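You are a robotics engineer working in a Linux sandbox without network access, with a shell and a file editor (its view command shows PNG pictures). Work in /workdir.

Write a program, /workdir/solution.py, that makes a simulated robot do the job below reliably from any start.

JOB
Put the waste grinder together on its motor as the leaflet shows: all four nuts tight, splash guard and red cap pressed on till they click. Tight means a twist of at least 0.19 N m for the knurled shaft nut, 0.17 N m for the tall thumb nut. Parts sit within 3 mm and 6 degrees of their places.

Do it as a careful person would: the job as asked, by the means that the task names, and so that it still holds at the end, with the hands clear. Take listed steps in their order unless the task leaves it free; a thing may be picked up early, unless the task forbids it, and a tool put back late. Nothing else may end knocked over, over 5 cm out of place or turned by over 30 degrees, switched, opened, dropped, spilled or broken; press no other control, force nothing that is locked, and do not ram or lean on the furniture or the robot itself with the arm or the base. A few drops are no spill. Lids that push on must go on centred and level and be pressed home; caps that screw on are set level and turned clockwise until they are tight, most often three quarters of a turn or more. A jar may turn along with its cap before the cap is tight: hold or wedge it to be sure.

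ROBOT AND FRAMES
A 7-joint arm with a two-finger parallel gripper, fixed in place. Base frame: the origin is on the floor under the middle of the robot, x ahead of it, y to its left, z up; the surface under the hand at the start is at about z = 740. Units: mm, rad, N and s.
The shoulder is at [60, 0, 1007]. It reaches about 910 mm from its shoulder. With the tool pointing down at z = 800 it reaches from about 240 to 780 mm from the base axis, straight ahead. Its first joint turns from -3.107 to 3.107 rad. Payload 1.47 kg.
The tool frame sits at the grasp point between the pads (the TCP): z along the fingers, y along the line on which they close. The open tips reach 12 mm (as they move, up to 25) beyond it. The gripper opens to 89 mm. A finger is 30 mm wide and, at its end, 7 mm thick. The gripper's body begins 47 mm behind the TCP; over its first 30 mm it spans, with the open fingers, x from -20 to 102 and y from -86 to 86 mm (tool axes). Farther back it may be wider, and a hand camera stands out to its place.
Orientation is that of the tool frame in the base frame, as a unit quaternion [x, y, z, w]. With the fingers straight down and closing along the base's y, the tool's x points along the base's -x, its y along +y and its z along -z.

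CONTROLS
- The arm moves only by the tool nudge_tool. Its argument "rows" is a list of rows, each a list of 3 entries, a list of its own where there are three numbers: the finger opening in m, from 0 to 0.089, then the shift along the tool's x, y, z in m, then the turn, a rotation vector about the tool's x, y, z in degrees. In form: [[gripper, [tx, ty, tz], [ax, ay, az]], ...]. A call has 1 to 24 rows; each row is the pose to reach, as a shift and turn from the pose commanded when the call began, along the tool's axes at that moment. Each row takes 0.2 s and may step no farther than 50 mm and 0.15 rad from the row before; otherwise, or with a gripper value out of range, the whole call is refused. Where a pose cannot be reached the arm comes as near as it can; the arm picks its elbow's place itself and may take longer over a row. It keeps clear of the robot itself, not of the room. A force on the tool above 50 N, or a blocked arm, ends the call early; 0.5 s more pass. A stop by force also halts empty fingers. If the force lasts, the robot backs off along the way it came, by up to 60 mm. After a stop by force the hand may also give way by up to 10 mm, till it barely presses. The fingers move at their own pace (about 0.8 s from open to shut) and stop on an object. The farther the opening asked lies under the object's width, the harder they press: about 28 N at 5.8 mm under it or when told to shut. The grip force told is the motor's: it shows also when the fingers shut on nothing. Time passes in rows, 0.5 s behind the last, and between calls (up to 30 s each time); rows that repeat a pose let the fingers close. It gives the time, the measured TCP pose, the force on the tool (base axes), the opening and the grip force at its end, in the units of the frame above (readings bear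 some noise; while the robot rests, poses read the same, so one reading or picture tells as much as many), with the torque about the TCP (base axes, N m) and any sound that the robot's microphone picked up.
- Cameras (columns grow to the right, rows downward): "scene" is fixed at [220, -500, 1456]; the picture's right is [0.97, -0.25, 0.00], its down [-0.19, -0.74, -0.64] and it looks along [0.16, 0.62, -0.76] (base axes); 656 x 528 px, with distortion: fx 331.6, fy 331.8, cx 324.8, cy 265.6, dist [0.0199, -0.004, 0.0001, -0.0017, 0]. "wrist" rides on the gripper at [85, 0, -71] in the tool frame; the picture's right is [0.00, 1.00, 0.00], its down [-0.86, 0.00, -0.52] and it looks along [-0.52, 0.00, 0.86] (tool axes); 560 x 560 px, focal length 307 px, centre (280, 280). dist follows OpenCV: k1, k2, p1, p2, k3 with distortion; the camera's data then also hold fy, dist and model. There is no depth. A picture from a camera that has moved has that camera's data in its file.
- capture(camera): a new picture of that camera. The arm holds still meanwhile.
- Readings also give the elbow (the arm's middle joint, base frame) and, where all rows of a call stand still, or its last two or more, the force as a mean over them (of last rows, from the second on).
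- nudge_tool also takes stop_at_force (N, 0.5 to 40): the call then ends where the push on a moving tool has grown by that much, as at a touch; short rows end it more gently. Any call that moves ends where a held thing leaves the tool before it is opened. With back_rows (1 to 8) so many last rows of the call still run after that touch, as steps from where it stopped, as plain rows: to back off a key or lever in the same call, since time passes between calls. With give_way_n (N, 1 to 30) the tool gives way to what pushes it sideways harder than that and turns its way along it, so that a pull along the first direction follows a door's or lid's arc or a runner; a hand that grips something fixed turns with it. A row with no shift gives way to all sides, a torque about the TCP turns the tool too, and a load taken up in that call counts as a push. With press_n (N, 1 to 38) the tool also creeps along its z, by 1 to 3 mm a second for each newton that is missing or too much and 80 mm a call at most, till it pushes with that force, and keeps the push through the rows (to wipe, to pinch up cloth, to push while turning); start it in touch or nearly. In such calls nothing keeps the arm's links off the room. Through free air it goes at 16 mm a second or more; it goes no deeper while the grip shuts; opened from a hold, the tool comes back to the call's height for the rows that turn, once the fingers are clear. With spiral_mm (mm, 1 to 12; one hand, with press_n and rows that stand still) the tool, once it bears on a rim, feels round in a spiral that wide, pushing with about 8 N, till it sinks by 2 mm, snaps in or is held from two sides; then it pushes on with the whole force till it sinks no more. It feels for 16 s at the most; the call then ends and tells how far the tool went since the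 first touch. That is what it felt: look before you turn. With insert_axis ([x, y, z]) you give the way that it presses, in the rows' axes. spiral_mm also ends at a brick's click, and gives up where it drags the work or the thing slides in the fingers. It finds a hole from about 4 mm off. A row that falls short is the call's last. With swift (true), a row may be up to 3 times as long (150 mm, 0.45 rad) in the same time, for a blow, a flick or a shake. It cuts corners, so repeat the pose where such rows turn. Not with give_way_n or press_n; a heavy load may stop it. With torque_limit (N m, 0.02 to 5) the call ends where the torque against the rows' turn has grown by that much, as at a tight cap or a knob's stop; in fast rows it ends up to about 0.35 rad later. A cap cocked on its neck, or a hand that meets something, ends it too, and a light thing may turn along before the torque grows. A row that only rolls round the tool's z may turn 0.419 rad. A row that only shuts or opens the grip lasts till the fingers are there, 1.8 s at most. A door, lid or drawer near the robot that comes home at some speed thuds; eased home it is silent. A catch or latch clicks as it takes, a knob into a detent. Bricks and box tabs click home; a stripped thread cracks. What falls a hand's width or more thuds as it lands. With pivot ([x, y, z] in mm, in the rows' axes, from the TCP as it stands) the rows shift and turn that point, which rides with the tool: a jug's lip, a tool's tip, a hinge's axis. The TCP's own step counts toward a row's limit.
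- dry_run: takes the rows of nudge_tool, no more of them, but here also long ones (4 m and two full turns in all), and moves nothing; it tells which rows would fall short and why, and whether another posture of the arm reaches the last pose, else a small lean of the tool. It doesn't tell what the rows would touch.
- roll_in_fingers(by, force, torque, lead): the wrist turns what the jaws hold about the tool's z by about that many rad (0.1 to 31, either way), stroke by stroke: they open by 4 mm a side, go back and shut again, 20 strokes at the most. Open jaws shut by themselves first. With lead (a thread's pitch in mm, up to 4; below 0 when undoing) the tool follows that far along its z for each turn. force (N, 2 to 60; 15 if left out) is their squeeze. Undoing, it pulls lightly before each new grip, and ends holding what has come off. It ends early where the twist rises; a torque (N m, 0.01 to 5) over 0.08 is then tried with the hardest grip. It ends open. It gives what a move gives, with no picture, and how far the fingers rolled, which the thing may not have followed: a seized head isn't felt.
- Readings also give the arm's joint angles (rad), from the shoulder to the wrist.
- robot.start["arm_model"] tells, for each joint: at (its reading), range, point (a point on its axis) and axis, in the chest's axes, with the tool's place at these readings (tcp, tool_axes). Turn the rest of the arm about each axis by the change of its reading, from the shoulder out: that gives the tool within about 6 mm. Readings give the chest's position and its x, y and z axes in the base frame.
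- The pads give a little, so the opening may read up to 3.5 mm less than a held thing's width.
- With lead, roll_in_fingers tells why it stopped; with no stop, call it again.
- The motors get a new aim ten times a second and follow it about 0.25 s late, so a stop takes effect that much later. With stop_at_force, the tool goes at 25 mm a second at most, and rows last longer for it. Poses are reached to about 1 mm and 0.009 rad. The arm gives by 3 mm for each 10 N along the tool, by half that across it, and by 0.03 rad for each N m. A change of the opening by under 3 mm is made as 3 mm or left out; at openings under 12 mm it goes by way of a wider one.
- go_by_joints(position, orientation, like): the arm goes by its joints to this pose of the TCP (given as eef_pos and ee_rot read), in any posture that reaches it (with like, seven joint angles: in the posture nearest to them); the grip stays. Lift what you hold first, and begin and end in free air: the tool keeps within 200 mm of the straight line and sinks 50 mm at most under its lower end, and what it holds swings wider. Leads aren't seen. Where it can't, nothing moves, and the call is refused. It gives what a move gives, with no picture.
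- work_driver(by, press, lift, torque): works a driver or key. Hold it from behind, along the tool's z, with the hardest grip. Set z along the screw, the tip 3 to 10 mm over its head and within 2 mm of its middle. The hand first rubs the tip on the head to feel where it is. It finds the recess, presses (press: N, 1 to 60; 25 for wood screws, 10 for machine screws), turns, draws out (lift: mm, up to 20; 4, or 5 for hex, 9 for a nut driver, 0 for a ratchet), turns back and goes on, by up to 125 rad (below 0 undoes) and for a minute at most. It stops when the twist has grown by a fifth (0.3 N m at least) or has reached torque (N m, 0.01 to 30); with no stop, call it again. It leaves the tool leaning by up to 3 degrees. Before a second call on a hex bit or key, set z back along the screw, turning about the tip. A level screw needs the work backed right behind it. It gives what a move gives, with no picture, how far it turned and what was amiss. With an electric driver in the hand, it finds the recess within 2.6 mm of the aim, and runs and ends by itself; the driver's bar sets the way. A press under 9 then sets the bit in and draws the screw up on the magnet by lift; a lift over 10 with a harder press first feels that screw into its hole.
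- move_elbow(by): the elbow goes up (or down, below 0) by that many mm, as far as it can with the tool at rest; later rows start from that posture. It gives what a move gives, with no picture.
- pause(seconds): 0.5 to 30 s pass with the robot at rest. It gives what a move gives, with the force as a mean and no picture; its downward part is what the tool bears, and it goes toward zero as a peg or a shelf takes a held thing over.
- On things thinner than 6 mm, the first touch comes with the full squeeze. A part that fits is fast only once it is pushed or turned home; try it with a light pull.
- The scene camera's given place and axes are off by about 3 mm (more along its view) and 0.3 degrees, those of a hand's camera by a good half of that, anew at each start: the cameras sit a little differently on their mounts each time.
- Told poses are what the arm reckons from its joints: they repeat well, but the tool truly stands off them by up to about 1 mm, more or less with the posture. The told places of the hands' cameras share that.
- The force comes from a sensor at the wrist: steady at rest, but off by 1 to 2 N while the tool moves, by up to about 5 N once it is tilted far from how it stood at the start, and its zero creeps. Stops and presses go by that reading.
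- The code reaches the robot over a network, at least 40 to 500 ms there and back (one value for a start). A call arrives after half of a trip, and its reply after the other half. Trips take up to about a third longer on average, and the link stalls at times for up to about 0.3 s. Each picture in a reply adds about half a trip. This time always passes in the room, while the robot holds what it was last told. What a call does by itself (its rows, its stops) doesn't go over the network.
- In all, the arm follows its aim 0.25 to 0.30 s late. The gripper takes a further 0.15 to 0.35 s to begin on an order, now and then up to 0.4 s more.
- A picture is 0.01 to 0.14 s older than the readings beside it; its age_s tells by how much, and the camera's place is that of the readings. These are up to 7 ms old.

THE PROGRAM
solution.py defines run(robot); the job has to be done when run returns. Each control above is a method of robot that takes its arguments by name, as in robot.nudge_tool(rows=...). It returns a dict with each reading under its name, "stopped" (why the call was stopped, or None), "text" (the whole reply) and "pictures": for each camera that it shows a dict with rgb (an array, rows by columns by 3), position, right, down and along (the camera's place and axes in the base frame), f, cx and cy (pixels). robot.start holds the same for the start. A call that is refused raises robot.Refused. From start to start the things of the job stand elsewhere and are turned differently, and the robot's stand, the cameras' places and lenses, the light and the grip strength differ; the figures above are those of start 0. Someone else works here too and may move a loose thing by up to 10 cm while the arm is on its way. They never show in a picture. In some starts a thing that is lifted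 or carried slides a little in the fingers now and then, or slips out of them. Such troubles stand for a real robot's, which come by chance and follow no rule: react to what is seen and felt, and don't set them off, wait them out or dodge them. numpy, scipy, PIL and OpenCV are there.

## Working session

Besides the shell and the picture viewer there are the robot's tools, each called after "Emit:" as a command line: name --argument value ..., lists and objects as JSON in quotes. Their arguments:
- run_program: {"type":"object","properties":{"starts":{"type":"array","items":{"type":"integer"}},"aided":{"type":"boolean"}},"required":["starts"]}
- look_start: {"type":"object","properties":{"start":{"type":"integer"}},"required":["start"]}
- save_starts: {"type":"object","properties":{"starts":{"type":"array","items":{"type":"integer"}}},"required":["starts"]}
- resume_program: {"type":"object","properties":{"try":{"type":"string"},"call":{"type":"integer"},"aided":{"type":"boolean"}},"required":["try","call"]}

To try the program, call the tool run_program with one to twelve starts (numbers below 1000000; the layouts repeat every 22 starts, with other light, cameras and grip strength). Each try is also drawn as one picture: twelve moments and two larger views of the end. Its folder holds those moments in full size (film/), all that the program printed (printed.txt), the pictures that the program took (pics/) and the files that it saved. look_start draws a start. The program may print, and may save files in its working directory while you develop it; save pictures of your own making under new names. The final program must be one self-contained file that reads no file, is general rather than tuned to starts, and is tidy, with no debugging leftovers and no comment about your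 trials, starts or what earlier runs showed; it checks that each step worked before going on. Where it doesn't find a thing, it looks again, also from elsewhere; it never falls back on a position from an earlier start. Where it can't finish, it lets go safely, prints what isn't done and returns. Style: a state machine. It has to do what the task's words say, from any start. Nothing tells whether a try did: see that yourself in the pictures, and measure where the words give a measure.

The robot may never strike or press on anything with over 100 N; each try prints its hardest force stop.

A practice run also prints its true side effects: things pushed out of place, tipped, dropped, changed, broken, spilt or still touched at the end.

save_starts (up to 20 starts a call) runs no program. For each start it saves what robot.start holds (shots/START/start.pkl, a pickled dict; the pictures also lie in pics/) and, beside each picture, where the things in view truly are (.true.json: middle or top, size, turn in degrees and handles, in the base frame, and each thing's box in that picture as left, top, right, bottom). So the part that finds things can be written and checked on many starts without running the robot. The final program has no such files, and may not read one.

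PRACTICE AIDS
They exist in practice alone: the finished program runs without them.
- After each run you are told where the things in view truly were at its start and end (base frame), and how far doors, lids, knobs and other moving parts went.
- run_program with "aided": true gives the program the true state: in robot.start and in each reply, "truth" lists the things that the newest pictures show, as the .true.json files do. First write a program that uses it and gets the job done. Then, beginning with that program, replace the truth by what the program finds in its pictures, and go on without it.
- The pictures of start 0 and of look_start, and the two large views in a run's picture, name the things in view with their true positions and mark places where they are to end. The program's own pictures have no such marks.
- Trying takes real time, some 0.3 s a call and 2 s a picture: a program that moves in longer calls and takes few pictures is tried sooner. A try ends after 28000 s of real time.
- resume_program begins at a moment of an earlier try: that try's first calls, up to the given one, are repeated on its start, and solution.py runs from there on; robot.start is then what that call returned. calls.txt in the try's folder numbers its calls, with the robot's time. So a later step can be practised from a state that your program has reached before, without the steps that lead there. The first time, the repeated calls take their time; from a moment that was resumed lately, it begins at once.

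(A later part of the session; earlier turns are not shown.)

```bash
cd /workdir; cat src/30_view* src/35_find*
```

```text
# ---------------------------------------------------------------- pictures

CAMERA = np.array([[0, -0.856, -0.517, 85.0], [1, 0, 0, 0], [0, -0.517, 0.856, -70.3], [0, 0, 0, 1]])
RAY_STEPS = np.r_[0.6, 1.3, 2:20:1.5, 20:170:4.0]


def tip_reach(opening):
    """How far the fingertips stand beyond the TCP; they swing out as the fingers close."""
    return math.sqrt(52 ** 2 - ((opening - 20) / 2) ** 2) - 26.7


def in_sight(points, solids, eye):
    """Which points the solids don't hide from `eye`."""
    rays = points[:, None] + unit(eye - points)[:, None] * RAY_STEPS[:, None]
    return np.all([solid.distance(rays).min(1) > 0.02 for solid in solids], 0)


def outline(solids, eye):
    """Points and tangents of the edges that show from `eye`."""
    points, tangents = map(np.vstack, zip(*(solid.edges(eye) for solid in solids)))
    shown = in_sight(points, solids, eye)
    return points[shown], tangents[shown]


class View:
    """A picture of the wrist camera, with the camera's pose."""

    def __init__(self, picture, opening):
        self.rgb = picture["rgb"]
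        self.focus, self.centre = picture["f"], np.array([picture["cx"], picture["cy"]])
        self.told = shift(*picture["position"])
        axes = np.array([picture["right"], picture["down"], picture["along"]])
        self.told[:3, :3] = Rotation.from_matrix(axes.T).as_matrix()
        self.smooth = cv2.GaussianBlur(self.rgb.astype(np.float32), (0, 0), 0.7)
        self.free = self.beside_fingers(opening)
        self.correct(np.eye(4))

    def correct(self, mount):
        """Sets how the camera truly sits, against where it is said to sit."""
        self.pose = self.told @ mount
        self.back, self.eye = inv(self.pose), self.pose[:3, 3]

    @cached_property
    def field(self):
        return cv2.GaussianBlur(edge_field(self.smooth, self.free), (0, 0), 1.0)

    def beside_fingers(self, opening):
        free = np.ones(self.rgb.shape[:2], np.uint8)
        free[505:] = 0
        blocks = [(15, 0, 6.5, 18, 0), (15, 0, 13, 45, 16), (18, 2, 20, 62, 40), (18, 0, 55, 85, 58)]
        for side in (1, -1):
            for half, inner, outer, far, near in blocks:
                corners = np.array([[x, side * (opening / 2 + y), tip_reach(opening) - z]
                                    for x in (half, -half) for y in (inner, outer) for z in (far, near)])
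                local = apply(inv(CAMERA), corners)
                pixels = self.centre + self.focus * local[:, :2] / local[:, 2:]
                cv2.fillConvexPoly(free, cv2.convexHull(pixels.astype(np.int32)), 0)
        return cv2.erode(free, np.ones((13, 13), np.uint8), borderValue=0)

    def beside(self, things, level):
        """The pixels in which neither the fingers nor the things hide what lies at a level over the table."""
        free = self.free.copy()
        for thing in things:
            for solid in thing.solids:
                points = apply(thing.pose, solid.edges(solid.middle)[0])
                if points[:, 2].max() > TABLE + min(level - 2, 12) and apply(self.back, points)[:, 2].min() > 10:
                    cv2.fillConvexPoly(free, cv2.convexHull(self.project(points).astype(np.int32)), 0)
        return free

    def project(self, points):
        local = points @ self.back[:3, :3].T + self.back[:3, 3]
        return self.centre + self.focus * local[..., :2] / np.maximum(local[..., 2:], 1e-3)

    def on_plane(self, pixels, z):
        """Where the pixels' rays meet the level plane at height z."""
        pixels = np.asarray(pixels, float)
        rays = np.concatenate([(pixels - self.centre) / self.focus, np.ones(pixels.shape[:-1] + (1,))], -1)
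        rays = rays @ self.pose[:3, :3].T
        return self.eye + rays * (z - self.eye[2]) / np.minimum(rays[..., 2:], -1e-3)

    @staticmethod
    def sample(image, pixels):
        pixels = np.clip(pixels, -9, 9999).astype(np.float32)
        grid = pixels.reshape(len(pixels), -1, 2)
        values = cv2.remap(image, grid[..., 0], grid[..., 1], cv2.INTER_LINEAR)
        return values.reshape(pixels.shape[:-1] + image.shape[2:])

    def colour(self, points):
        """The logarithm of the middling colour at the points, or None if few of them show."""
        pixels = self.project(points)
        pixels = pixels[self.sample(self.free, pixels) > 0]
        return np.log(np.median(self.sample(self.smooth, pixels), 0) + 3) if len(pixels) > 4 else None

    def match(self, points, tangents, window):
        """The nearest clear edge across each model edge: its pixel, its normal and its weight."""
        pixels = self.project(points)
        along = unit(self.project(points + 0.1 * tangents) - pixels)
        normals = along[:, ::-1] * [-1, 1]
        steps = np.arange(-window - 1.5, window + 1.6, 0.5)
        probes = pixels[:, None] + normals[:, None] * steps[:, None]
        shade = sum(self.sample(self.smooth, probes + along[:, None] * k) for k in (-1.5, 0, 1.5)) / 3
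        slope = np.linalg.norm(shade[:, 2:] - shade[:, :-2], axis=2) / (shade[:, 1:-1].mean(2) + 25)
        left, middle, right, steps = slope[:, :-2], slope[:, 1:-1], slope[:, 2:], steps[2:-2]
        merit = np.sqrt(middle) * (middle >= left) * (middle > right) * np.exp(-0.5 * (steps / (0.6 * window)) ** 2)
        best = np.arange(len(points)), merit.argmax(1)
        left, middle, right = left[best], middle[best], right[best]
        offset = steps[best[1]] + np.clip(0.25 * (left - right) / np.minimum(left - 2 * middle + right, -1e-6), -1, 1)
        weights = np.clip((middle - 0.02) / 0.08, 0, 1) * (merit[best] > 0)
        return pixels + normals * offset[:, None], normals, weights

    def edges_of(self, thing, others=()):
        """The thing's edges that this picture can show, in its own frame."""
        if thing.marks:
            return thing.marks
        if not self.sample(self.free, self.project(thing.skin)).any():
            return np.zeros((2, 0, 3))
        points, tangents = outline(thing.solids, apply(inv(thing.pose), self.eye[None])[0])
        placed = apply(thing.pose, points)
        shown = self.sample(self.free, self.project(placed)) > 0
        middle, size = thing.bounds
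        for other in others:
            centre, radius = other.bounds
            if np.linalg.norm(np.cross(centre - middle, unit(self.eye - middle))) > radius + size or not shown.any():
                continue
            back = inv(other.pose)
            shown[shown] = in_sight(apply(back, placed[shown]), other.solids, apply(back, self.eye[None])[0])
        return points[shown], tangents[shown]

    def traced(self, thing):
        """The thing, marked with its clear edges just where they show in this picture."""
        points, tangents = self.edges_of(thing)
        placed = apply(thing.pose, points)
        pixels, _, weights = self.match(placed, tangents @ thing.pose[:3, :3].T, 3)
        local = np.c_[(pixels - self.centre) / self.focus, np.ones(len(pixels))] * apply(self.back, placed)[:, 2:]
        return replace(thing, marks=(apply(inv(thing.pose) @ self.pose, local)[weights > 0.4], tangents[weights > 0.4]))


# ---------------------------------------------------------------- fitting models to pictures

LEVEL = np.eye(4)
ON_TABLE = (30, 30, 0.03, 1e-4, 1e-4, 0.5)
MOUNT_SLACK = (1.5, 1.5, 1.5, 0.004, 0.004, 0.004)


def fit(thing, views, slack=ON_TABLE, window=8.0, others=(), axes=LEVEL, mount=None):
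    """The thing, moved till its edges lie on those in the views, with the share of them that match.

    `slack` tells how far it may shift along and turn about `axes`. With `mount`, the camera's seat is
    fitted as well, in place.
    """
    if thing.kind in ROUND and not thing.lying and axes is LEVEL:
        slack = (*slack[:5], 1e-4)
    frame = axes.copy()
    frame[:3, 3] = thing.bounds[0]
    prior = np.r_[slack, MOUNT_SLACK if mount is not None else [1e-6] * 6] ** -2.0 * 0.3
    moved, seat = replace(thing, score=0.0, seen=0), np.zeros(6) if mount is None else untwist(mount)
    total, edges = np.r_[np.zeros(6), seat], []
    for k, width in enumerate(np.r_[np.geomspace(window, 1.5, 6), 1.5]):
        for view in views if mount is not None else ():
            view.correct(mount)
        if k in (0, 3):
            edges = [(view, *view.edges_of(moved, others)) for view in views]
            edges = [each for each in edges if len(each[1]) > 5]
        if not edges:
            return moved
        slopes, misses, weights = map(np.concatenate, zip(*(misfit(*each, moved.pose, frame, width) for each in edges)))
        step = np.zeros(12)
        for _ in range(4):
            trust = weights / (1 + ((misses + slopes @ step) / (0.3 * width)) ** 2)
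            step = -np.linalg.solve(slopes.T @ (slopes * trust[:, None]) + np.diag(prior),
                                    slopes.T @ (trust * misses) + prior * total)
        total += step
        moved.pose = frame @ twist(total[:6]) @ inv(frame) @ thing.pose
        if mount is not None:
            mount[:] = twist(total[6:])
    moved.score = float(np.mean(weights * np.exp(-0.5 * (misses / 0.8) ** 2)))
    moved.seen = len(weights)
    return moved


def misfit(view, points, tangents, pose, frame, window):
    """How each edge point's miss changes with the thing's and the camera's pose; the misses; their weights."""
    points = apply(pose, points)
    found, normals, weights = view.match(points, tangents @ pose[:3, :3].T, window)
    local = apply(view.back, points)
    depth = np.maximum(local[:, 2:], 1.0)
    pull = np.c_[normals, -(normals * local[:, :2]).sum(1, keepdims=True) / depth] * view.focus / depth
    turned = pull @ view.pose[:3, :3].T @ frame[:3, :3]
    slopes = np.c_[turned, np.cross(apply(inv(frame), points), turned), -pull, -np.cross(local, pull)]
    return slopes, ((view.project(points) - found) * normals).sum(1), weights


# ---------------------------------------------------------------- finding things

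ABOVE = np.array([0, 0, 1e4])


def hoop(radius, z):
    return np.c_[radius * np.cos(circle(12)), radius * np.sin(circle(12)), np.full(12, z)]


@dataclass
class Look:
    """What marks a kind: its edges at `level`, tried in `yaws`, then all its edges in `spins`.

    Each of its `paints` pairs points on it with limits for their lightness, redness and yellowness against the table.
    """
    level: float
    paints: list
    yaws: tuple = (0.0,)
    spins: tuple = (0.0,)
    rest: np.ndarray = field(default_factory=lambda: np.eye(4))


STEEL = (-9, 9), (-0.3, 0.03), (-0.35, 0.03)
SLATE = (-9, 0.2), (-0.3, -0.04), (-0.4, -0.05)
BLACK = (-9, -0.25), (-0.25, 0.15), (-0.35, 0.12)
WHITE = (0.03, 9), (-0.25, 0.05), (-0.3, 0.05)
BRASS = (-9, 9), (-0.2, 0.4), (0.15, 9)
WOOD = (-1, 0.5), (0.02, 0.3), (0.04, 0.4)
BLUE = (-9, 9), (-9, -0.25), (-9, -0.28)
RED = (-9, 9), (0.27, 9), (-0.3, 0.25)
LOOKS = {
    "motor": Look(RIM, [], spins=circle(240)),
    "hopper": Look(81.5, [(hoop(52, 48), SLATE)], spins=circle(180)),
    "plate": Look(4, [(hoop(22, 4), STEEL)], spins=circle(90)[:45]),
    "ring": Look(40, []),
    "guard": Look(14.7, [(hoop(34, 14.7), BLACK)]),
    "holder": Look(8.5, [(hoop(14, 8.5) * [4, 1, 1], WOOD)], circle(90)[:45]),
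    "thumb nut": Look(11, [(np.linspace([0, 0, 4], [0, 0, 28], 12), BRASS), (hoop(5, 47), BLACK)],
                      circle(32), rest=LYING),
    "seal": Look(9, [(hoop(10.5, 9), BLUE)]),
    "cap": Look(18.6, [(hoop(6, 18.6), RED)]),
    "shaft nut": Look(16, [(hoop(8.5, 16), BLACK)]),
    "spacer": Look(10, [(hoop(8.6, 10), WHITE)]),
    "lug": Look(11, [(np.vstack([hoop(6, 11), np.linspace([7, 0, 11], [14, 0, 11], 6)]), BRASS)], circle(20)),
}


def edge_field(image, valid):
    """Each pixel's edge as the cosine and sine of twice its direction, scaled by its clearness."""
    gx, gy = cv2.Sobel(image, -1, 1, 0) / 8, cv2.Sobel(image, -1, 0, 1) / 8
    field = np.dstack([(gy * gy - gx * gx).sum(2), -2 * (gx * gy).sum(2)])
    size = np.linalg.norm(field, axis=2) + 1e-6
    clear = np.clip((np.sqrt(size) / (image.mean(2) + 25) - 0.015) / 0.06, 0, 1) * valid
    return field * (clear / size)[..., None].astype(np.float32)


def doubled(directions):
    x, y = np.moveaxis(unit(directions), -1, 0)
    return np.stack([x * x - y * y, 2 * x * y], -1)


def stencil(kind, yaw, grain):
    """A kernel that answers the kind's edges in a plan view."""
    look = LOOKS[kind]
    pose = rz(yaw) @ look.rest
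    solids = SOLIDS[kind] if len(look.spins) == 1 else [s for s in SOLIDS[kind] if not s.middle[:2].any()]
    points, tangents = outline(solids, apply(inv(pose), ABOVE[None])[0])
    points, tangents = apply(pose, points), tangents @ pose[:3, :3].T
    keep = (np.abs(points[:, 2] - look.level) < (16 if kind == "thumb nut" else 0.5)) & (np.abs(tangents[:, 2]) < 0.8)
    cells = np.round(points[keep, :2] / grain).astype(int)
    half = np.abs(cells).max()
    kernel = np.zeros((2 * half + 1, 2 * half + 1, 2), np.float32)
    np.add.at(kernel, (cells[:, 1] + half, cells[:, 0] + half), doubled(tangents[keep, :2]) / keep.sum())
    return kernel


def seeds(views, kind, middle, reach, others=()):
    """Poses within `reach` of `middle` at which the kind's stencil answers most in the merged views, best first."""
    look = LOOKS[kind]
    grain = max((views[0].eye[2] - TABLE - look.level) / views[0].focus, 0.9) * (1.4 if kind == "holder" else 1)
    steps = np.arange(-reach - 70, reach + 70, grain)
    plane = np.stack(np.broadcast_arrays(*np.meshgrid(middle[0] + steps, middle[1] + steps), TABLE + look.level), -1)
    fields, counts = 0, 0
    for view in views:
        pixels = view.project(plane)
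        valid = view.sample(view.beside(others, look.level), pixels) > 0
        fields, counts = fields + edge_field(view.sample(view.smooth, pixels), valid), counts + valid
    merged = (fields / (counts + 0.3)[..., None]).astype(np.float32)
    answers = np.array([sum(cv2.filter2D(merged[..., k], -1, kernel[..., k]) for k in (0, 1))
                        for kernel in (stencil(kind, yaw, grain) for yaw in look.yaws)])
    best = answers.max(0) * (np.abs(plane[..., :2] - middle[:2]).max(-1) < reach)
    rows, columns = np.nonzero((best > 0.15) & (best >= cv2.dilate(best, np.ones((11, 11)))))
    for _, i, j in sorted(zip(best[rows, columns], rows, columns), reverse=True)[:300]:
        yield shift(*plane[i, j, :2], TABLE) @ rz(look.yaws[answers[:, i, j].argmax()]) @ look.rest


def likeliest(views, kind, poses, eye=ABOVE):
    """Of many poses, the one at which the kind's edges, as they show from `eye`, lie best on those in the views."""
    points, tangents = outline(SOLIDS[kind], eye)
    answers = 0
    for view in views:
        pixels = view.project(apply(poses, points))
        along = view.project(apply(poses, points + 0.1 * tangents)) - pixels
        answers += (view.sample(view.field, pixels) * doubled(along)).sum((1, 2))
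    return poses[answers.argmax()]


def painted(thing, views):
    """Whether the thing has its kind's colours in a good share of the views that show it."""
    middle, size = thing.bounds
    around = hoop(size + 8, TABLE) + middle * [1, 1, 0]
    for points, limits in LOOKS[thing.kind].paints:
        pairs = [(view.colour(apply(thing.pose, points)), view.colour(around)) for view in views]
        ratios = [own - table for own, table in pairs if own is not None and table is not None]
        low, high = np.transpose(limits)
        votes = [np.all((low < tint) & (tint < high)) for tint in (np.r_[r.mean(), -np.diff(r)] for r in ratios)]
        if not votes or np.mean(votes) < 0.3:
            return False
    return True


def fit_lying(thing, views, others=()):
    """A thumb nut that lies flat, or with one end on something where that matches clearly better."""
    middle = (thing.pose @ shift(z=27))[:2, 3]
    axes, fits = rz(thing.heading), []
    for tilt in np.radians([82, 70, 96, 110]):
        guess = Thing(thing.kind, shift(*middle) @ axes @ ry(tilt) @ shift(z=-27))
        guess.pose = shift(z=TABLE - guess.skin[:, 2].min()) @ guess.pose
        fits.append(fit(guess, views, (20, 20, 1, 1e-4, 0.1, 0.3) if fits else ON_TABLE, 5, others, axes))
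    best = max(fits, key=lambda each: each.score)
    return best if best.score > fits[0].score + 0.06 and best.leaning else fits[0]


def refit(thing, views, others=(), window=5):
    """The thing, fitted anew on what it rests on."""
    if thing.lying:
        return fit_lying(thing, views, others)
    turns = circle(4) if thing.kind == "lug" else [0]
    return max((fit(Thing(thing.kind, thing.pose @ rz(turn)), views, window=window, others=others) for turn in turns),
               key=lambda each: each.score)


def candidates(views, kind, middle, reach, count, others=(), allowed=lambda thing: True):
    """The kind, fitted at its best seeds that have its colours; best first."""
    def likely(pose):
        return allowed(Thing(kind, pose)) and painted(Thing(kind, pose), views)

    found = []
    for pose in islice(filter(likely, seeds(views, kind, middle, reach, others)), count):
        if len(LOOKS[kind].spins) > 1:
            pose = fit(Thing(kind, pose), views, (9, 9, 0.03, 1e-4, 1e-4, 1e-4), 3, others).pose
            pose = likeliest(views, kind, pose @ rz(LOOKS[kind].spins))
        found.append(refit(Thing(kind, pose), views, others, 3))
    return sorted(found, key=lambda each: -each.score)


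def find_leaflet(views, bench):
    x, y, yaw = (each.ravel() for each in np.meshgrid(
        np.arange(160, 270, 4.0), np.arange(-170, 130, 4.0), np.radians(np.arange(-7, 7.1, 1))))
    pose = likeliest(views, "leaflet", bench @ shift(x, y) @ rz(yaw), np.array([-1e4, 0, 1e4]))
    return fit(Thing("leaflet", pose), views, window=4)


def gauge_motor(views, rough):
    """The motor and the camera's seat on the hand, from views all round it."""
    rims = [pose for view in views for pose in islice(seeds([view], "motor", rough[:3, 3], 25), 1)]
    centred = shift(*np.mean([pose - rough for pose in rims or [rough]], 0)[:3, 3]) @ rough
    fits = []
    for turn in EARS:
        motor, mount = Thing("motor", centred @ rz(turn)), np.eye(4)
        for window in (12, 6, 3):
            motor = fit(motor, views, window=window, mount=mount)
        fits.append((motor, mount))
    return max(fits, key=lambda each: each[0].score)
```

```bash
cd /workdir; cat src/40_arm* src/50_plan* src/60_hand*
```

```text
# ---------------------------------------------------------------- the arm's shape and reach

SHOULDER = np.array([60.0, 0.0, 1007.0])
UPPER_ARM, FOREARM, HAND = (52.5, 0.0, 293.0), (-77.5, 0.0, 342.5), (-76.0, 0.0, 246.8)
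JOINT_LIMITS = np.array([[-3.0, -1.95, -3.0, 0.0, -2.9, -1.6, -3.15], [3.0, 2.0, 3.0, 3.1, 2.9, 3.05, 3.15]])
STRETCH, FAR = 645.0, 40.0
COLUMN = Tube(100, 0, 1090, 0, SHOULDER[0])


def chain(joints):
    """Elbow, wrist and tool poses for joint angles."""
    q = np.moveaxis(joints, -1, 0)
    elbow = shift(*SHOULDER) @ rz(q[0]) @ ry(q[1]) @ rz(q[2]) @ shift(*UPPER_ARM)
    wrist = elbow @ ry(q[3]) @ shift(*FOREARM)
    return elbow, wrist, wrist @ rz(q[4]) @ ry(q[5]) @ shift(*HAND) @ rz(q[6] + math.pi)


def posture(tools):
    """Elbow-up joint angles for tool poses, the wrist's place from the shoulder, and whether they work."""
    upper, fore = np.linalg.norm(UPPER_ARM), np.linalg.norm(FOREARM)
    upper_skew, fore_skew = math.atan2(UPPER_ARM[0], UPPER_ARM[2]), math.atan2(FOREARM[0], FOREARM[2])
    target, axis = tools[..., :3, 3] - SHOULDER, tools[..., :3, 2]
    inward = -target * [1, 1, 0]
    side = unit(inward - axis * (inward * axis).sum(-1, keepdims=True))
    for _ in range(14):
        wrist = target - HAND[2] * axis - HAND[0] * side
        q1 = np.arctan2(wrist[..., 1], wrist[..., 0])
        bend = np.arccos(np.clip(((wrist ** 2).sum(-1) - upper ** 2 - fore ** 2) / (2 * upper * fore), -1, 1))
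        q2 = (np.arctan2(np.hypot(wrist[..., 0], wrist[..., 1]), wrist[..., 2]) - upper_skew
              - np.arctan2(fore * np.sin(bend), upper + fore * np.cos(bend)))
        q4 = bend + upper_skew - fore_skew
        forearm = rz(q1) @ ry(q2 + q4)
        rest = np.swapaxes(forearm[..., :3, :3], -1, -2) @ tools[..., :3, :3]
        q5 = np.arctan2(rest[..., 1, 2], rest[..., 0, 2])
        q6 = np.arccos(np.clip(rest[..., 2, 2], -1, 1))
        side = unit(side + (forearm @ rz(q5) @ ry(q6))[..., :3, 0])
    q7 = np.arctan2(-rest[..., 2, 1], rest[..., 2, 0])
    joints = np.stack([q1, q2, 0 * q1, q4, q5, q6, q7], -1)
    good = np.all((joints > JOINT_LIMITS[0]) & (joints < JOINT_LIMITS[1]), -1) & (q6 > 0.3) & (np.abs(q5) < 1.9)
    good &= np.linalg.norm(wrist, axis=-1) < STRETCH + 0.5
    good &= np.linalg.norm(chain(joints)[2][..., :3, 3] - tools[..., :3, 3], axis=-1) < 2
    return joints, wrist, good


def drawn_in(tools):
    """The poses, shifted toward the shoulder as far as they are out of reach."""
    tools = np.array(tools)
    for _ in range(2):
        wrist = posture(tools)[1]
        spare = np.hypot(wrist[..., 0], wrist[..., 1]) - np.sqrt(np.maximum(STRETCH ** 2 - wrist[..., 2] ** 2, 0))
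        tools[..., :3, 3] -= unit(wrist * [1, 1, 0]) * np.maximum(spare, 0)[..., None]
    return tools


def hand_balls(opening):
    """Balls (x, y, z, radius) that stand for the fingers, the gripper and its camera, in the tool frame."""
    tip, balls = tip_reach(opening), []
    for side in (1, -1):
        for back, faces in ((0, (0, 7)), (8, (0, 7)), (16, (0, 13)), (28, (0, 13)), (42, (0, 16))):
            balls += [(x, side * (opening / 2 + y), tip - back, 0) for x in (-15, -7.5, 0, 7.5, 15) for y in faces]
        for out, z in ((16, tip - 54), (26, -48), (27, -62)):
            balls += [(x, side * (opening / 2 + out), z, 17) for x in (-7, 7)]
        balls += [(x, side * 33, z, 24) for x, z in ((0, -68), (-6, -90), (6, -90), (-14, -118), (14, -118))]
        balls += [(-44, side * 12, z, 20) for z in (-108, -130)]
    balls += [(0, 0, -68, 24), (0, 0, -95, 32), (91, 0, -81, 25), (66, 0, -96, 14), (44, 0, -108, 14)]
    balls += [(0, 0, z, 47) for z in (-150, -180, -210, -245)]
    return np.array(balls, float)


def clearances(tools, joints, balls, obstacles):
    """For each pose, the room that the hand and the forearm leave to the table and to each obstacle."""
    elbow, wrist, _ = chain(joints)
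    ends = [elbow[..., :3, 3], wrist[..., :3, 3], tools[..., :3, 3] - HAND[2] * tools[..., :3, 2]]
    links = np.stack([a + (b - a) * t for a, b in zip(ends, ends[1:]) for t in (0, 0.25, 0.5, 0.75)], -2)
    hand = apply(tools, balls[:, :3])
    points = np.concatenate([hand, links], -2)
    radii = np.broadcast_to(np.r_[balls[:, 3], [72.0] * 4, [58.0] * 4], points.shape[:-1])
    rooms = [(points[..., 2] - TABLE - radii).min(-1), (COLUMN.distance(hand) - balls[:, 3]).min(-1)]
    for thing in obstacles:
        middle, size = thing.bounds
        near = ((points - middle) ** 2).sum(-1) < (radii + size + FAR) ** 2
        gaps = np.full(near.shape, FAR)
        gaps[near] = thing.distance(points[near]) - radii[near]
        rooms.append(gaps.min(-1))
    return np.stack(rooms, -1)


# ---------------------------------------------------------------- the arm's controls

def line(start, end, stride=45.0, swing=0.14):
    """Evenly spaced poses on the straight way from `start` (left out) to `end`."""
    step = untwist(inv(start) @ end)
    count = max(1, math.ceil(np.linalg.norm(step[:3]) / stride), math.ceil(np.linalg.norm(step[3:]) / swing))
    return [start @ twist(step * k / count) for k in range(1, count + 1)]


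class Arm:
    """Turns absolute poses into the robot's relative rows; keeps the readings and the commanded pose."""

    def __init__(self, robot):
        self.robot = robot
        self.jaw = 89.0
        self.mount = np.eye(4)
        self.clicks = 0
        self.read(robot.start)
        self.aim = self.pose

    def read(self, reply):
        self.pose = shift(*reply["eef_pos"])
        self.pose[:3, :3] = Rotation.from_quat(reply["ee_rot"]).as_matrix()
        self.force, self.moment = np.array(reply["contact_force"]), np.array(reply["moment"])
        self.opening, self.joints = reply["opening"], np.array(reply["joint angles"])
        self.squeeze, self.stopped = reply["grasp_force"], reply["stopped"]
        self.clicks += any(sound in str(reply.get("heard")) for sound in ("snap", "click"))

    def follow(self, poses, jaw=None, **options):
        """Goes through the poses, a row each; returns why it stopped early, or None."""
        self.jaw = self.jaw if jaw is None else float(np.clip(jaw, 0, 89))
        for first in range(0, len(poses), 20):
            batch = poses[first:first + 20]
            steps = [untwist(inv(self.aim) @ pose) for pose in batch]
            rows = [[self.jaw / 1000, (s[:3] / 1000).tolist(), np.degrees(s[3:]).tolist()] for s in steps]
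            self.read(self.robot.nudge_tool(rows=rows, **options))
            self.aim = self.pose if self.stopped or "press_n" in options else batch[-1]
            if self.stopped:
                break
        return self.stopped

    def move(self, pose, stride=45.0, **options):
        return self.follow(line(self.aim, pose, stride), **options)

    def rise(self, height, **options):
        return self.move(shift(z=height) @ self.aim, **options)

    def set_jaw(self, opening):
        self.follow([self.aim], jaw=opening)

    def trace(self, marks, **options):
        """Goes in straight lines from mark to mark."""
        return self.follow([pose for a, b in zip([self.aim, *marks], marks) for pose in line(a, b)], **options)

    def swing(self, pose):
        """Goes by the joints to a pose in the elbow-up posture; by rows where the robot finds no way."""
        joints, turn = posture(pose)[0], Rotation.from_matrix(pose[:3, :3])
        try:
            self.read(self.robot.go_by_joints(
                position=pose[:3, 3].tolist(), orientation=turn.as_quat().tolist(), like=joints.tolist()))
        except self.robot.Refused:
            return self.trace([*chain(np.linspace(self.joints, joints, 9)[1:-1])[2], pose])
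        self.aim = self.pose if self.stopped else pose
        return self.stopped

    def picture(self):
        view = View(self.robot.capture(camera="wrist")["pictures"]["wrist"], self.opening)
        view.correct(self.mount)
        return view


# ---------------------------------------------------------------- planning grips

@dataclass
class Hold:
    """How a kind is gripped: the pads meet it at `level`, `aside` from its axis, and reach `bite` lower.

    The fingers come down `gap` wider than its `width`, rolled by `roll` round its axis, and go to the opening `shut`.
    """
    width: float
    level: float
    bite: float
    gap: float = 16.0
    aside: float = 0.0
    shut: float = 0.0
    roll: float = 0.0


HOLDS = {
    "seal": Hold(29, 5.5, 3.5, shut=25.5), "spacer": Hold(22, 6, 4), "plate": Hold(26, 11.5, 5, 12),
    "lug": Hold(16, 6.5, 4.5, 14), "shaft nut": Hold(25.6, 10, 6), "ring": Hold(5, 33, 7, 17, 54.5),
    "hopper": Hold(79, 75, 6.5, 10), "thumb nut": Hold(25, 48, 5), "guard": Hold(29, 9, 6, 14, 30.5),
    "cap": Hold(22, 12, 6.5),
}
LYING_HOLDS = [Hold(25, 46.8, 9.5)] + [Hold(25, 46.8, 5, 11, roll=roll) for roll in (0, 0.26, -0.26)]
LUG_BY_ENDS = Hold(24.6, 6.5, 4.5, 14, 4.3)
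GUARD_PRESS = Hold(70, 14.7, 0.01, 0)
LEANS = np.radians([0, 8, -8, 16, -16, 23, -23, 30, -30, 38])
ALL_LEANS = np.radians(np.arange(-46, 61, 2))
RISES = np.array([0, 8, 17, 27, 40, 55, 75, 100, 125, 150, 175, 200, 230])
RELEASE_GAP = 10.0


def ways_to_hold(thing, thorough):
    """Each hold for the thing, with the headings and side steps at which it applies."""
    hold, along, across = HOLDS[thing.kind], thing.heading + circle(2), thing.heading + TURN / 4
    if thing.lying:
        return [(hold, along, [0]) for hold in LYING_HOLDS]
    if thing.kind == "lug":
        return [(hold, along, [0]), (LUG_BY_ENDS, [across], [-LUG_BY_ENDS.aside]),
                (LUG_BY_ENDS, [across + math.pi], [LUG_BY_ENDS.aside])]
    if thorough:
        return [(replace(hold, gap=10), circle(180), {hold.aside, -hold.aside})]
    return [(hold, thing.heading + circle(24), {hold.aside, -hold.aside})]


def grips(thing, hold, headings, asides, leans):
    """Tool poses that take the thing, upright or leaning on a corner of the pads."""
    heading, lean, aside = (each.ravel() for each in np.meshgrid(headings, leans, list(asides)))
    slope, side = np.tan(np.abs(lean)) + 1e-9, np.where(lean < 0, -1, 1)
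    behind = (np.minimum(30 * np.cos(lean), hold.bite / slope) - hold.bite * slope) / 2
    corner = shift(*(thing.pose @ shift(z=hold.level))[:3, 3]) @ rz(heading) @ shift(-side * behind, aside, -hold.bite)
    tools = corner @ facing(0, lean) @ shift(15 * side, 0, -tip_reach(hold.width))
    return thing.pose @ rz(hold.roll) @ inv(thing.pose) @ tools


def turned(tools, centre, angle):
    """The tool poses, turned clockwise about the plumb line through `centre`."""
    foot = shift(*np.moveaxis(centre, -1, 0))
    return foot @ rz(-np.asarray(angle)) @ inv(foot) @ tools


def effort(tools, opening, obstacles, straight, sweep=0.0):
    """The cost of coming down to each tool pose: infinite where the arm can't, more where it leans or is cramped.

    The last `straight` mm must be plumb, and there must be room to turn by `sweep` either way.
    """
    shape, tools = tools.shape[:-2], tools.reshape(-1, 4, 4)
    _, first, back = np.unique(np.round(tools[:, :3] * [20, 20, 20, 1]).reshape(-1, 12) + 0.0, True, True, axis=0)
    tools, balls = tools[first], hand_balls(opening)
    joints, wrist, good = posture(tools)
    good &= posture(shift(z=straight) @ tools)[2] & (tools[:, 2, 2] < -0.1)
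    lean, roll = np.arccos(np.clip(-tools[:, 2, 2], -1, 1)), np.abs(joints[:, 6])
    stretch = np.exp((np.minimum(np.linalg.norm(wrist, axis=-1), 700) - STRETCH) / 12)
    strain = 4 * lean + stretch + 0.3 * joints[:, 4] ** 2 + 0.1 * roll ** 2 + 6 * (roll > 2.98)
    rough, cost = np.full((2, len(tools)), np.inf)
    rough[good] = strain[good] + cramp(clearances(tools[good], joints[good], balls, obstacles))
    best = np.argsort(rough)[:min(500, np.isfinite(rough).sum())]
    ways = drawn_in(shift(z=RISES) @ tools[best, None])
    for angle in (sweep, -sweep) if sweep else ():
        ways = np.concatenate([ways, turned(tools[best], (tools[best] @ shift(z=20))[:, :3, 3], angle)[:, None]], 1)
    way_joints, _, reached = posture(ways)
    smooth = reached.all(1) & np.all(np.abs(way_joints - joints[best, None]) < 1.5, (1, 2))
    cost[best] = np.where(smooth, strain[best] + cramp(clearances(ways, way_joints, balls, obstacles).min(1)), np.inf)
    return cost[back.ravel()].reshape(shape)


def cramp(rooms):
    """The cost of leaving so little room to the obstacles; the first of them is the table."""
    return np.where(rooms.min(-1) > 1, (8 * np.exp(-np.maximum(rooms[..., 1:], 0) / 4)).sum(-1), np.inf)


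# ---------------------------------------------------------------- the leaflet

@dataclass
class Step:
    """A kind's seats in the frame of what it goes `on`; it comes down plumb from `drop` mm above them.

    It first bears `proud` mm over its seat, and is left to rest, screwed to a `twist` (N m) or pressed till it clicks.
    """
    kind: str
    on: str
    seats: np.ndarray
    drop: float
    proud: float = 0.0
    twist: float = 0.0
    clicks: bool = False


ANY_TURN = rz(circle(24))
LEAFLET = [
    Step("seal", "motor", shift(z=FLOOR) @ ANY_TURN, 55),
    Step("spacer", "motor", shift(z=111) @ ANY_TURN, 45),
    Step("plate", "motor", shift(z=121) @ rz(TURN / 4 + circle(2)), 35),
    *[Step("lug", "plate", rz([side]) @ shift(PIN_CIRCLE, 0, 4), 22) for side in circle(2)],
    Step("shaft nut", "motor", shift(z=137.5) @ ANY_TURN, 22, 8.5, twist=0.19),
    Step("ring", "motor", shift(z=FLOOR) @ ANY_TURN, 55),
    Step("hopper", "motor", shift(z=[RIM]), 48),
    *[Step("thumb nut", "hopper", shift(x, y, 5.5) @ ANY_TURN, 27, 7.5, twist=0.17) for x, y in STUDS],
    Step("guard", "hopper", shift(z=73.6) @ ANY_TURN, 20, 1.0, clicks=True),
    Step("cap", "hopper", shift(-INLET_CIRCLE, 0, 59.7) @ ANY_TURN, 22, 1.3, clicks=True),
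]
STAND_UP = Step("thumb nut", "holder", (PEGS[:, None] @ ANY_TURN).reshape(-1, 4, 4), 24)


@dataclass
class Move:
    """A part's way from where it is to a goal."""
    thing: Thing
    step: Step
    hold: Hold
    tool: np.ndarray
    goal: np.ndarray
    cost: float


def cheapest(moves):
    return min(filter(None, moves), key=lambda move: move.cost, default=None)


def plan_move(thing, step, goals, obstacles, extras=0.0):
    """The cheapest grip and goal, of goals that cost `extras` more; None if no grip serves both ends."""
    moves, aside = [], step.on == "table"
    for hold, headings, asides in ways_to_hold(thing, aside):
        tools = grips(thing, hold, headings, asides, ALL_LEANS if aside else LEANS)
        taking = effort(tools, hold.width + hold.gap, obstacles + [thing], 15) + 3 * (hold is LUG_BY_ENDS)
        best = [k for k in np.argsort(taking)[:24 if aside else None] if np.isfinite(taking[k])]
        if best:
            ends = goals[None] @ inv(thing.pose) @ tools[best, None]
            putting = effort(ends, min(hold.width + RELEASE_GAP, 89), obstacles, step.drop, 0.4 * bool(step.twist))
            costs = taking[best, None] + putting + extras
            grip, goal = np.unravel_index(costs.argmin(), costs.shape)
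            moves.append(Move(thing, step, hold, tools[best[grip]], goals[goal], costs[grip, goal]))
    return cheapest(move for move in moves if np.isfinite(move.cost))


def free_places(thing, bench, obstacles, heading):
    """Roomy places on the table within easy reach, in all turns, and how far each is turned from `heading`."""
    size = thing.bounds[1]
    spots = bench @ shift(*(each.ravel() for each in np.meshgrid(np.arange(size - 225, 130, 15), np.arange(-320, 260, 15))))
    points = spots[:, :3, 3]
    room = np.min([other.distance(points + [0, 0, 6]) for other in obstacles], 0) - size
    merit = (np.minimum(room, 40) + 0.3 * np.minimum(np.linalg.norm(points - bench[:3, 3], axis=1), 190)
             - 0.08 * np.abs(np.linalg.norm((points - SHOULDER)[:, :2], axis=1) - 480))
    chosen = [k for k in np.argsort(-merit) if room[k] > 8][:24:6]
    turns = circle(24)
    goals = shift(*points[chosen].T)[:, None] @ rz(heading + turns) @ LOOKS[thing.kind].rest
    askew = np.abs(wrap(turns)) * (thing.lying or thing.kind not in ROUND)
    return goals.reshape(-1, 4, 4), (4 * askew - 0.1 * merit[chosen, None]).ravel()


# ---------------------------------------------------------------- moving about

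def drawn_back(tool):
    """The pose, nearer to the shoulder and higher."""
    out = (tool[:3, 3] - SHOULDER) * [1, 1, 0]
    step = unit(out) * (400 - np.linalg.norm(out)) + [0, 0, max(1070 - tool[2, 3], 0)]
    return shift(*step) @ tool


class Mover:
    """Moves the hand, and what it holds, clear of the things that are known."""

    def __init__(self, robot):
        self.arm = Arm(robot)
        self.loose, self.built, self.room = [], [], []
        self.held = None

    @property
    def obstacles(self):
        return self.loose + self.built + self.room

    def carried(self):
        """The held part, in the base frame."""
        return replace(self.held, pose=self.arm.pose @ self.held.pose)

    def balls(self):
        load = self.held.skin if self.held else np.zeros((0, 3))
        return np.vstack([hand_balls(self.arm.opening), np.c_[load, np.zeros(len(load))]])

    def headroom(self, tool):
        """How far the tool must rise to pass over everything."""
        balls = self.balls()
        sky = max([TABLE + SHAFT_TOP] + [thing.skin[:, 2].max() for thing in self.built]) + 30
        return max(sky - (apply(tool, balls[:, :3])[:, 2] - balls[:, 3]).min(), 0)

    def climb(self, tool, start, end, **options):
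        """Goes up or down over a tool pose, from one height over it to another."""
        heights = np.linspace(start, end, 2 + int(abs(end - start) / 25))
        return self.arm.trace(drawn_in(shift(z=heights[1:]) @ tool), **options)

    def lift(self):
        for _ in range(3):
            height = self.headroom(self.arm.aim)
            if height < 3 or not self.climb(self.arm.aim, 0, height):
                return
            if self.held:
                break
        raise Trouble(f"stopped while lifting: {self.arm.stopped}")

    def room_on(self, route):
        """How much room a way by the joints leaves, up to what is enough."""
        marks = [self.arm.joints, *posture(np.array(route))[0]]
        joints = np.vstack([np.linspace(a, b, 25) for a, b in zip(marks, marks[1:])])
        rooms = clearances(chain(joints)[2], joints, self.balls(), self.obstacles).min(1)
        return min(rooms.min(), 12, rooms[0] - 1, rooms[-1] - 1)

    def travel(self, pose):
        """Lifts the hand and takes it to a pose in free air."""
        self.lift()
        first, last = drawn_back(self.arm.aim), drawn_back(pose)
        for mark in max([pose], [first, pose], [last, pose], [first, last, pose], key=self.room_on):
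            joints = np.array([posture(self.arm.aim)[0], posture(mark)[0]])
            legs = 1 + int(abs(joints[1, 0] - joints[0, 0]) / 0.9)
            for leg in [*chain(np.linspace(*joints, legs + 1)[1:-1])[2], mark]:
                if self.arm.swing(leg):
                    raise Trouble(f"stopped on the way: {self.arm.stopped}")

    def arrive(self, tool, height):
        """Takes the hand over a tool pose, no lower than `height`; returns how high over it the hand is."""
        height = max(height, self.headroom(tool))
        self.travel(drawn_in(shift(z=height) @ tool))
        return height
```

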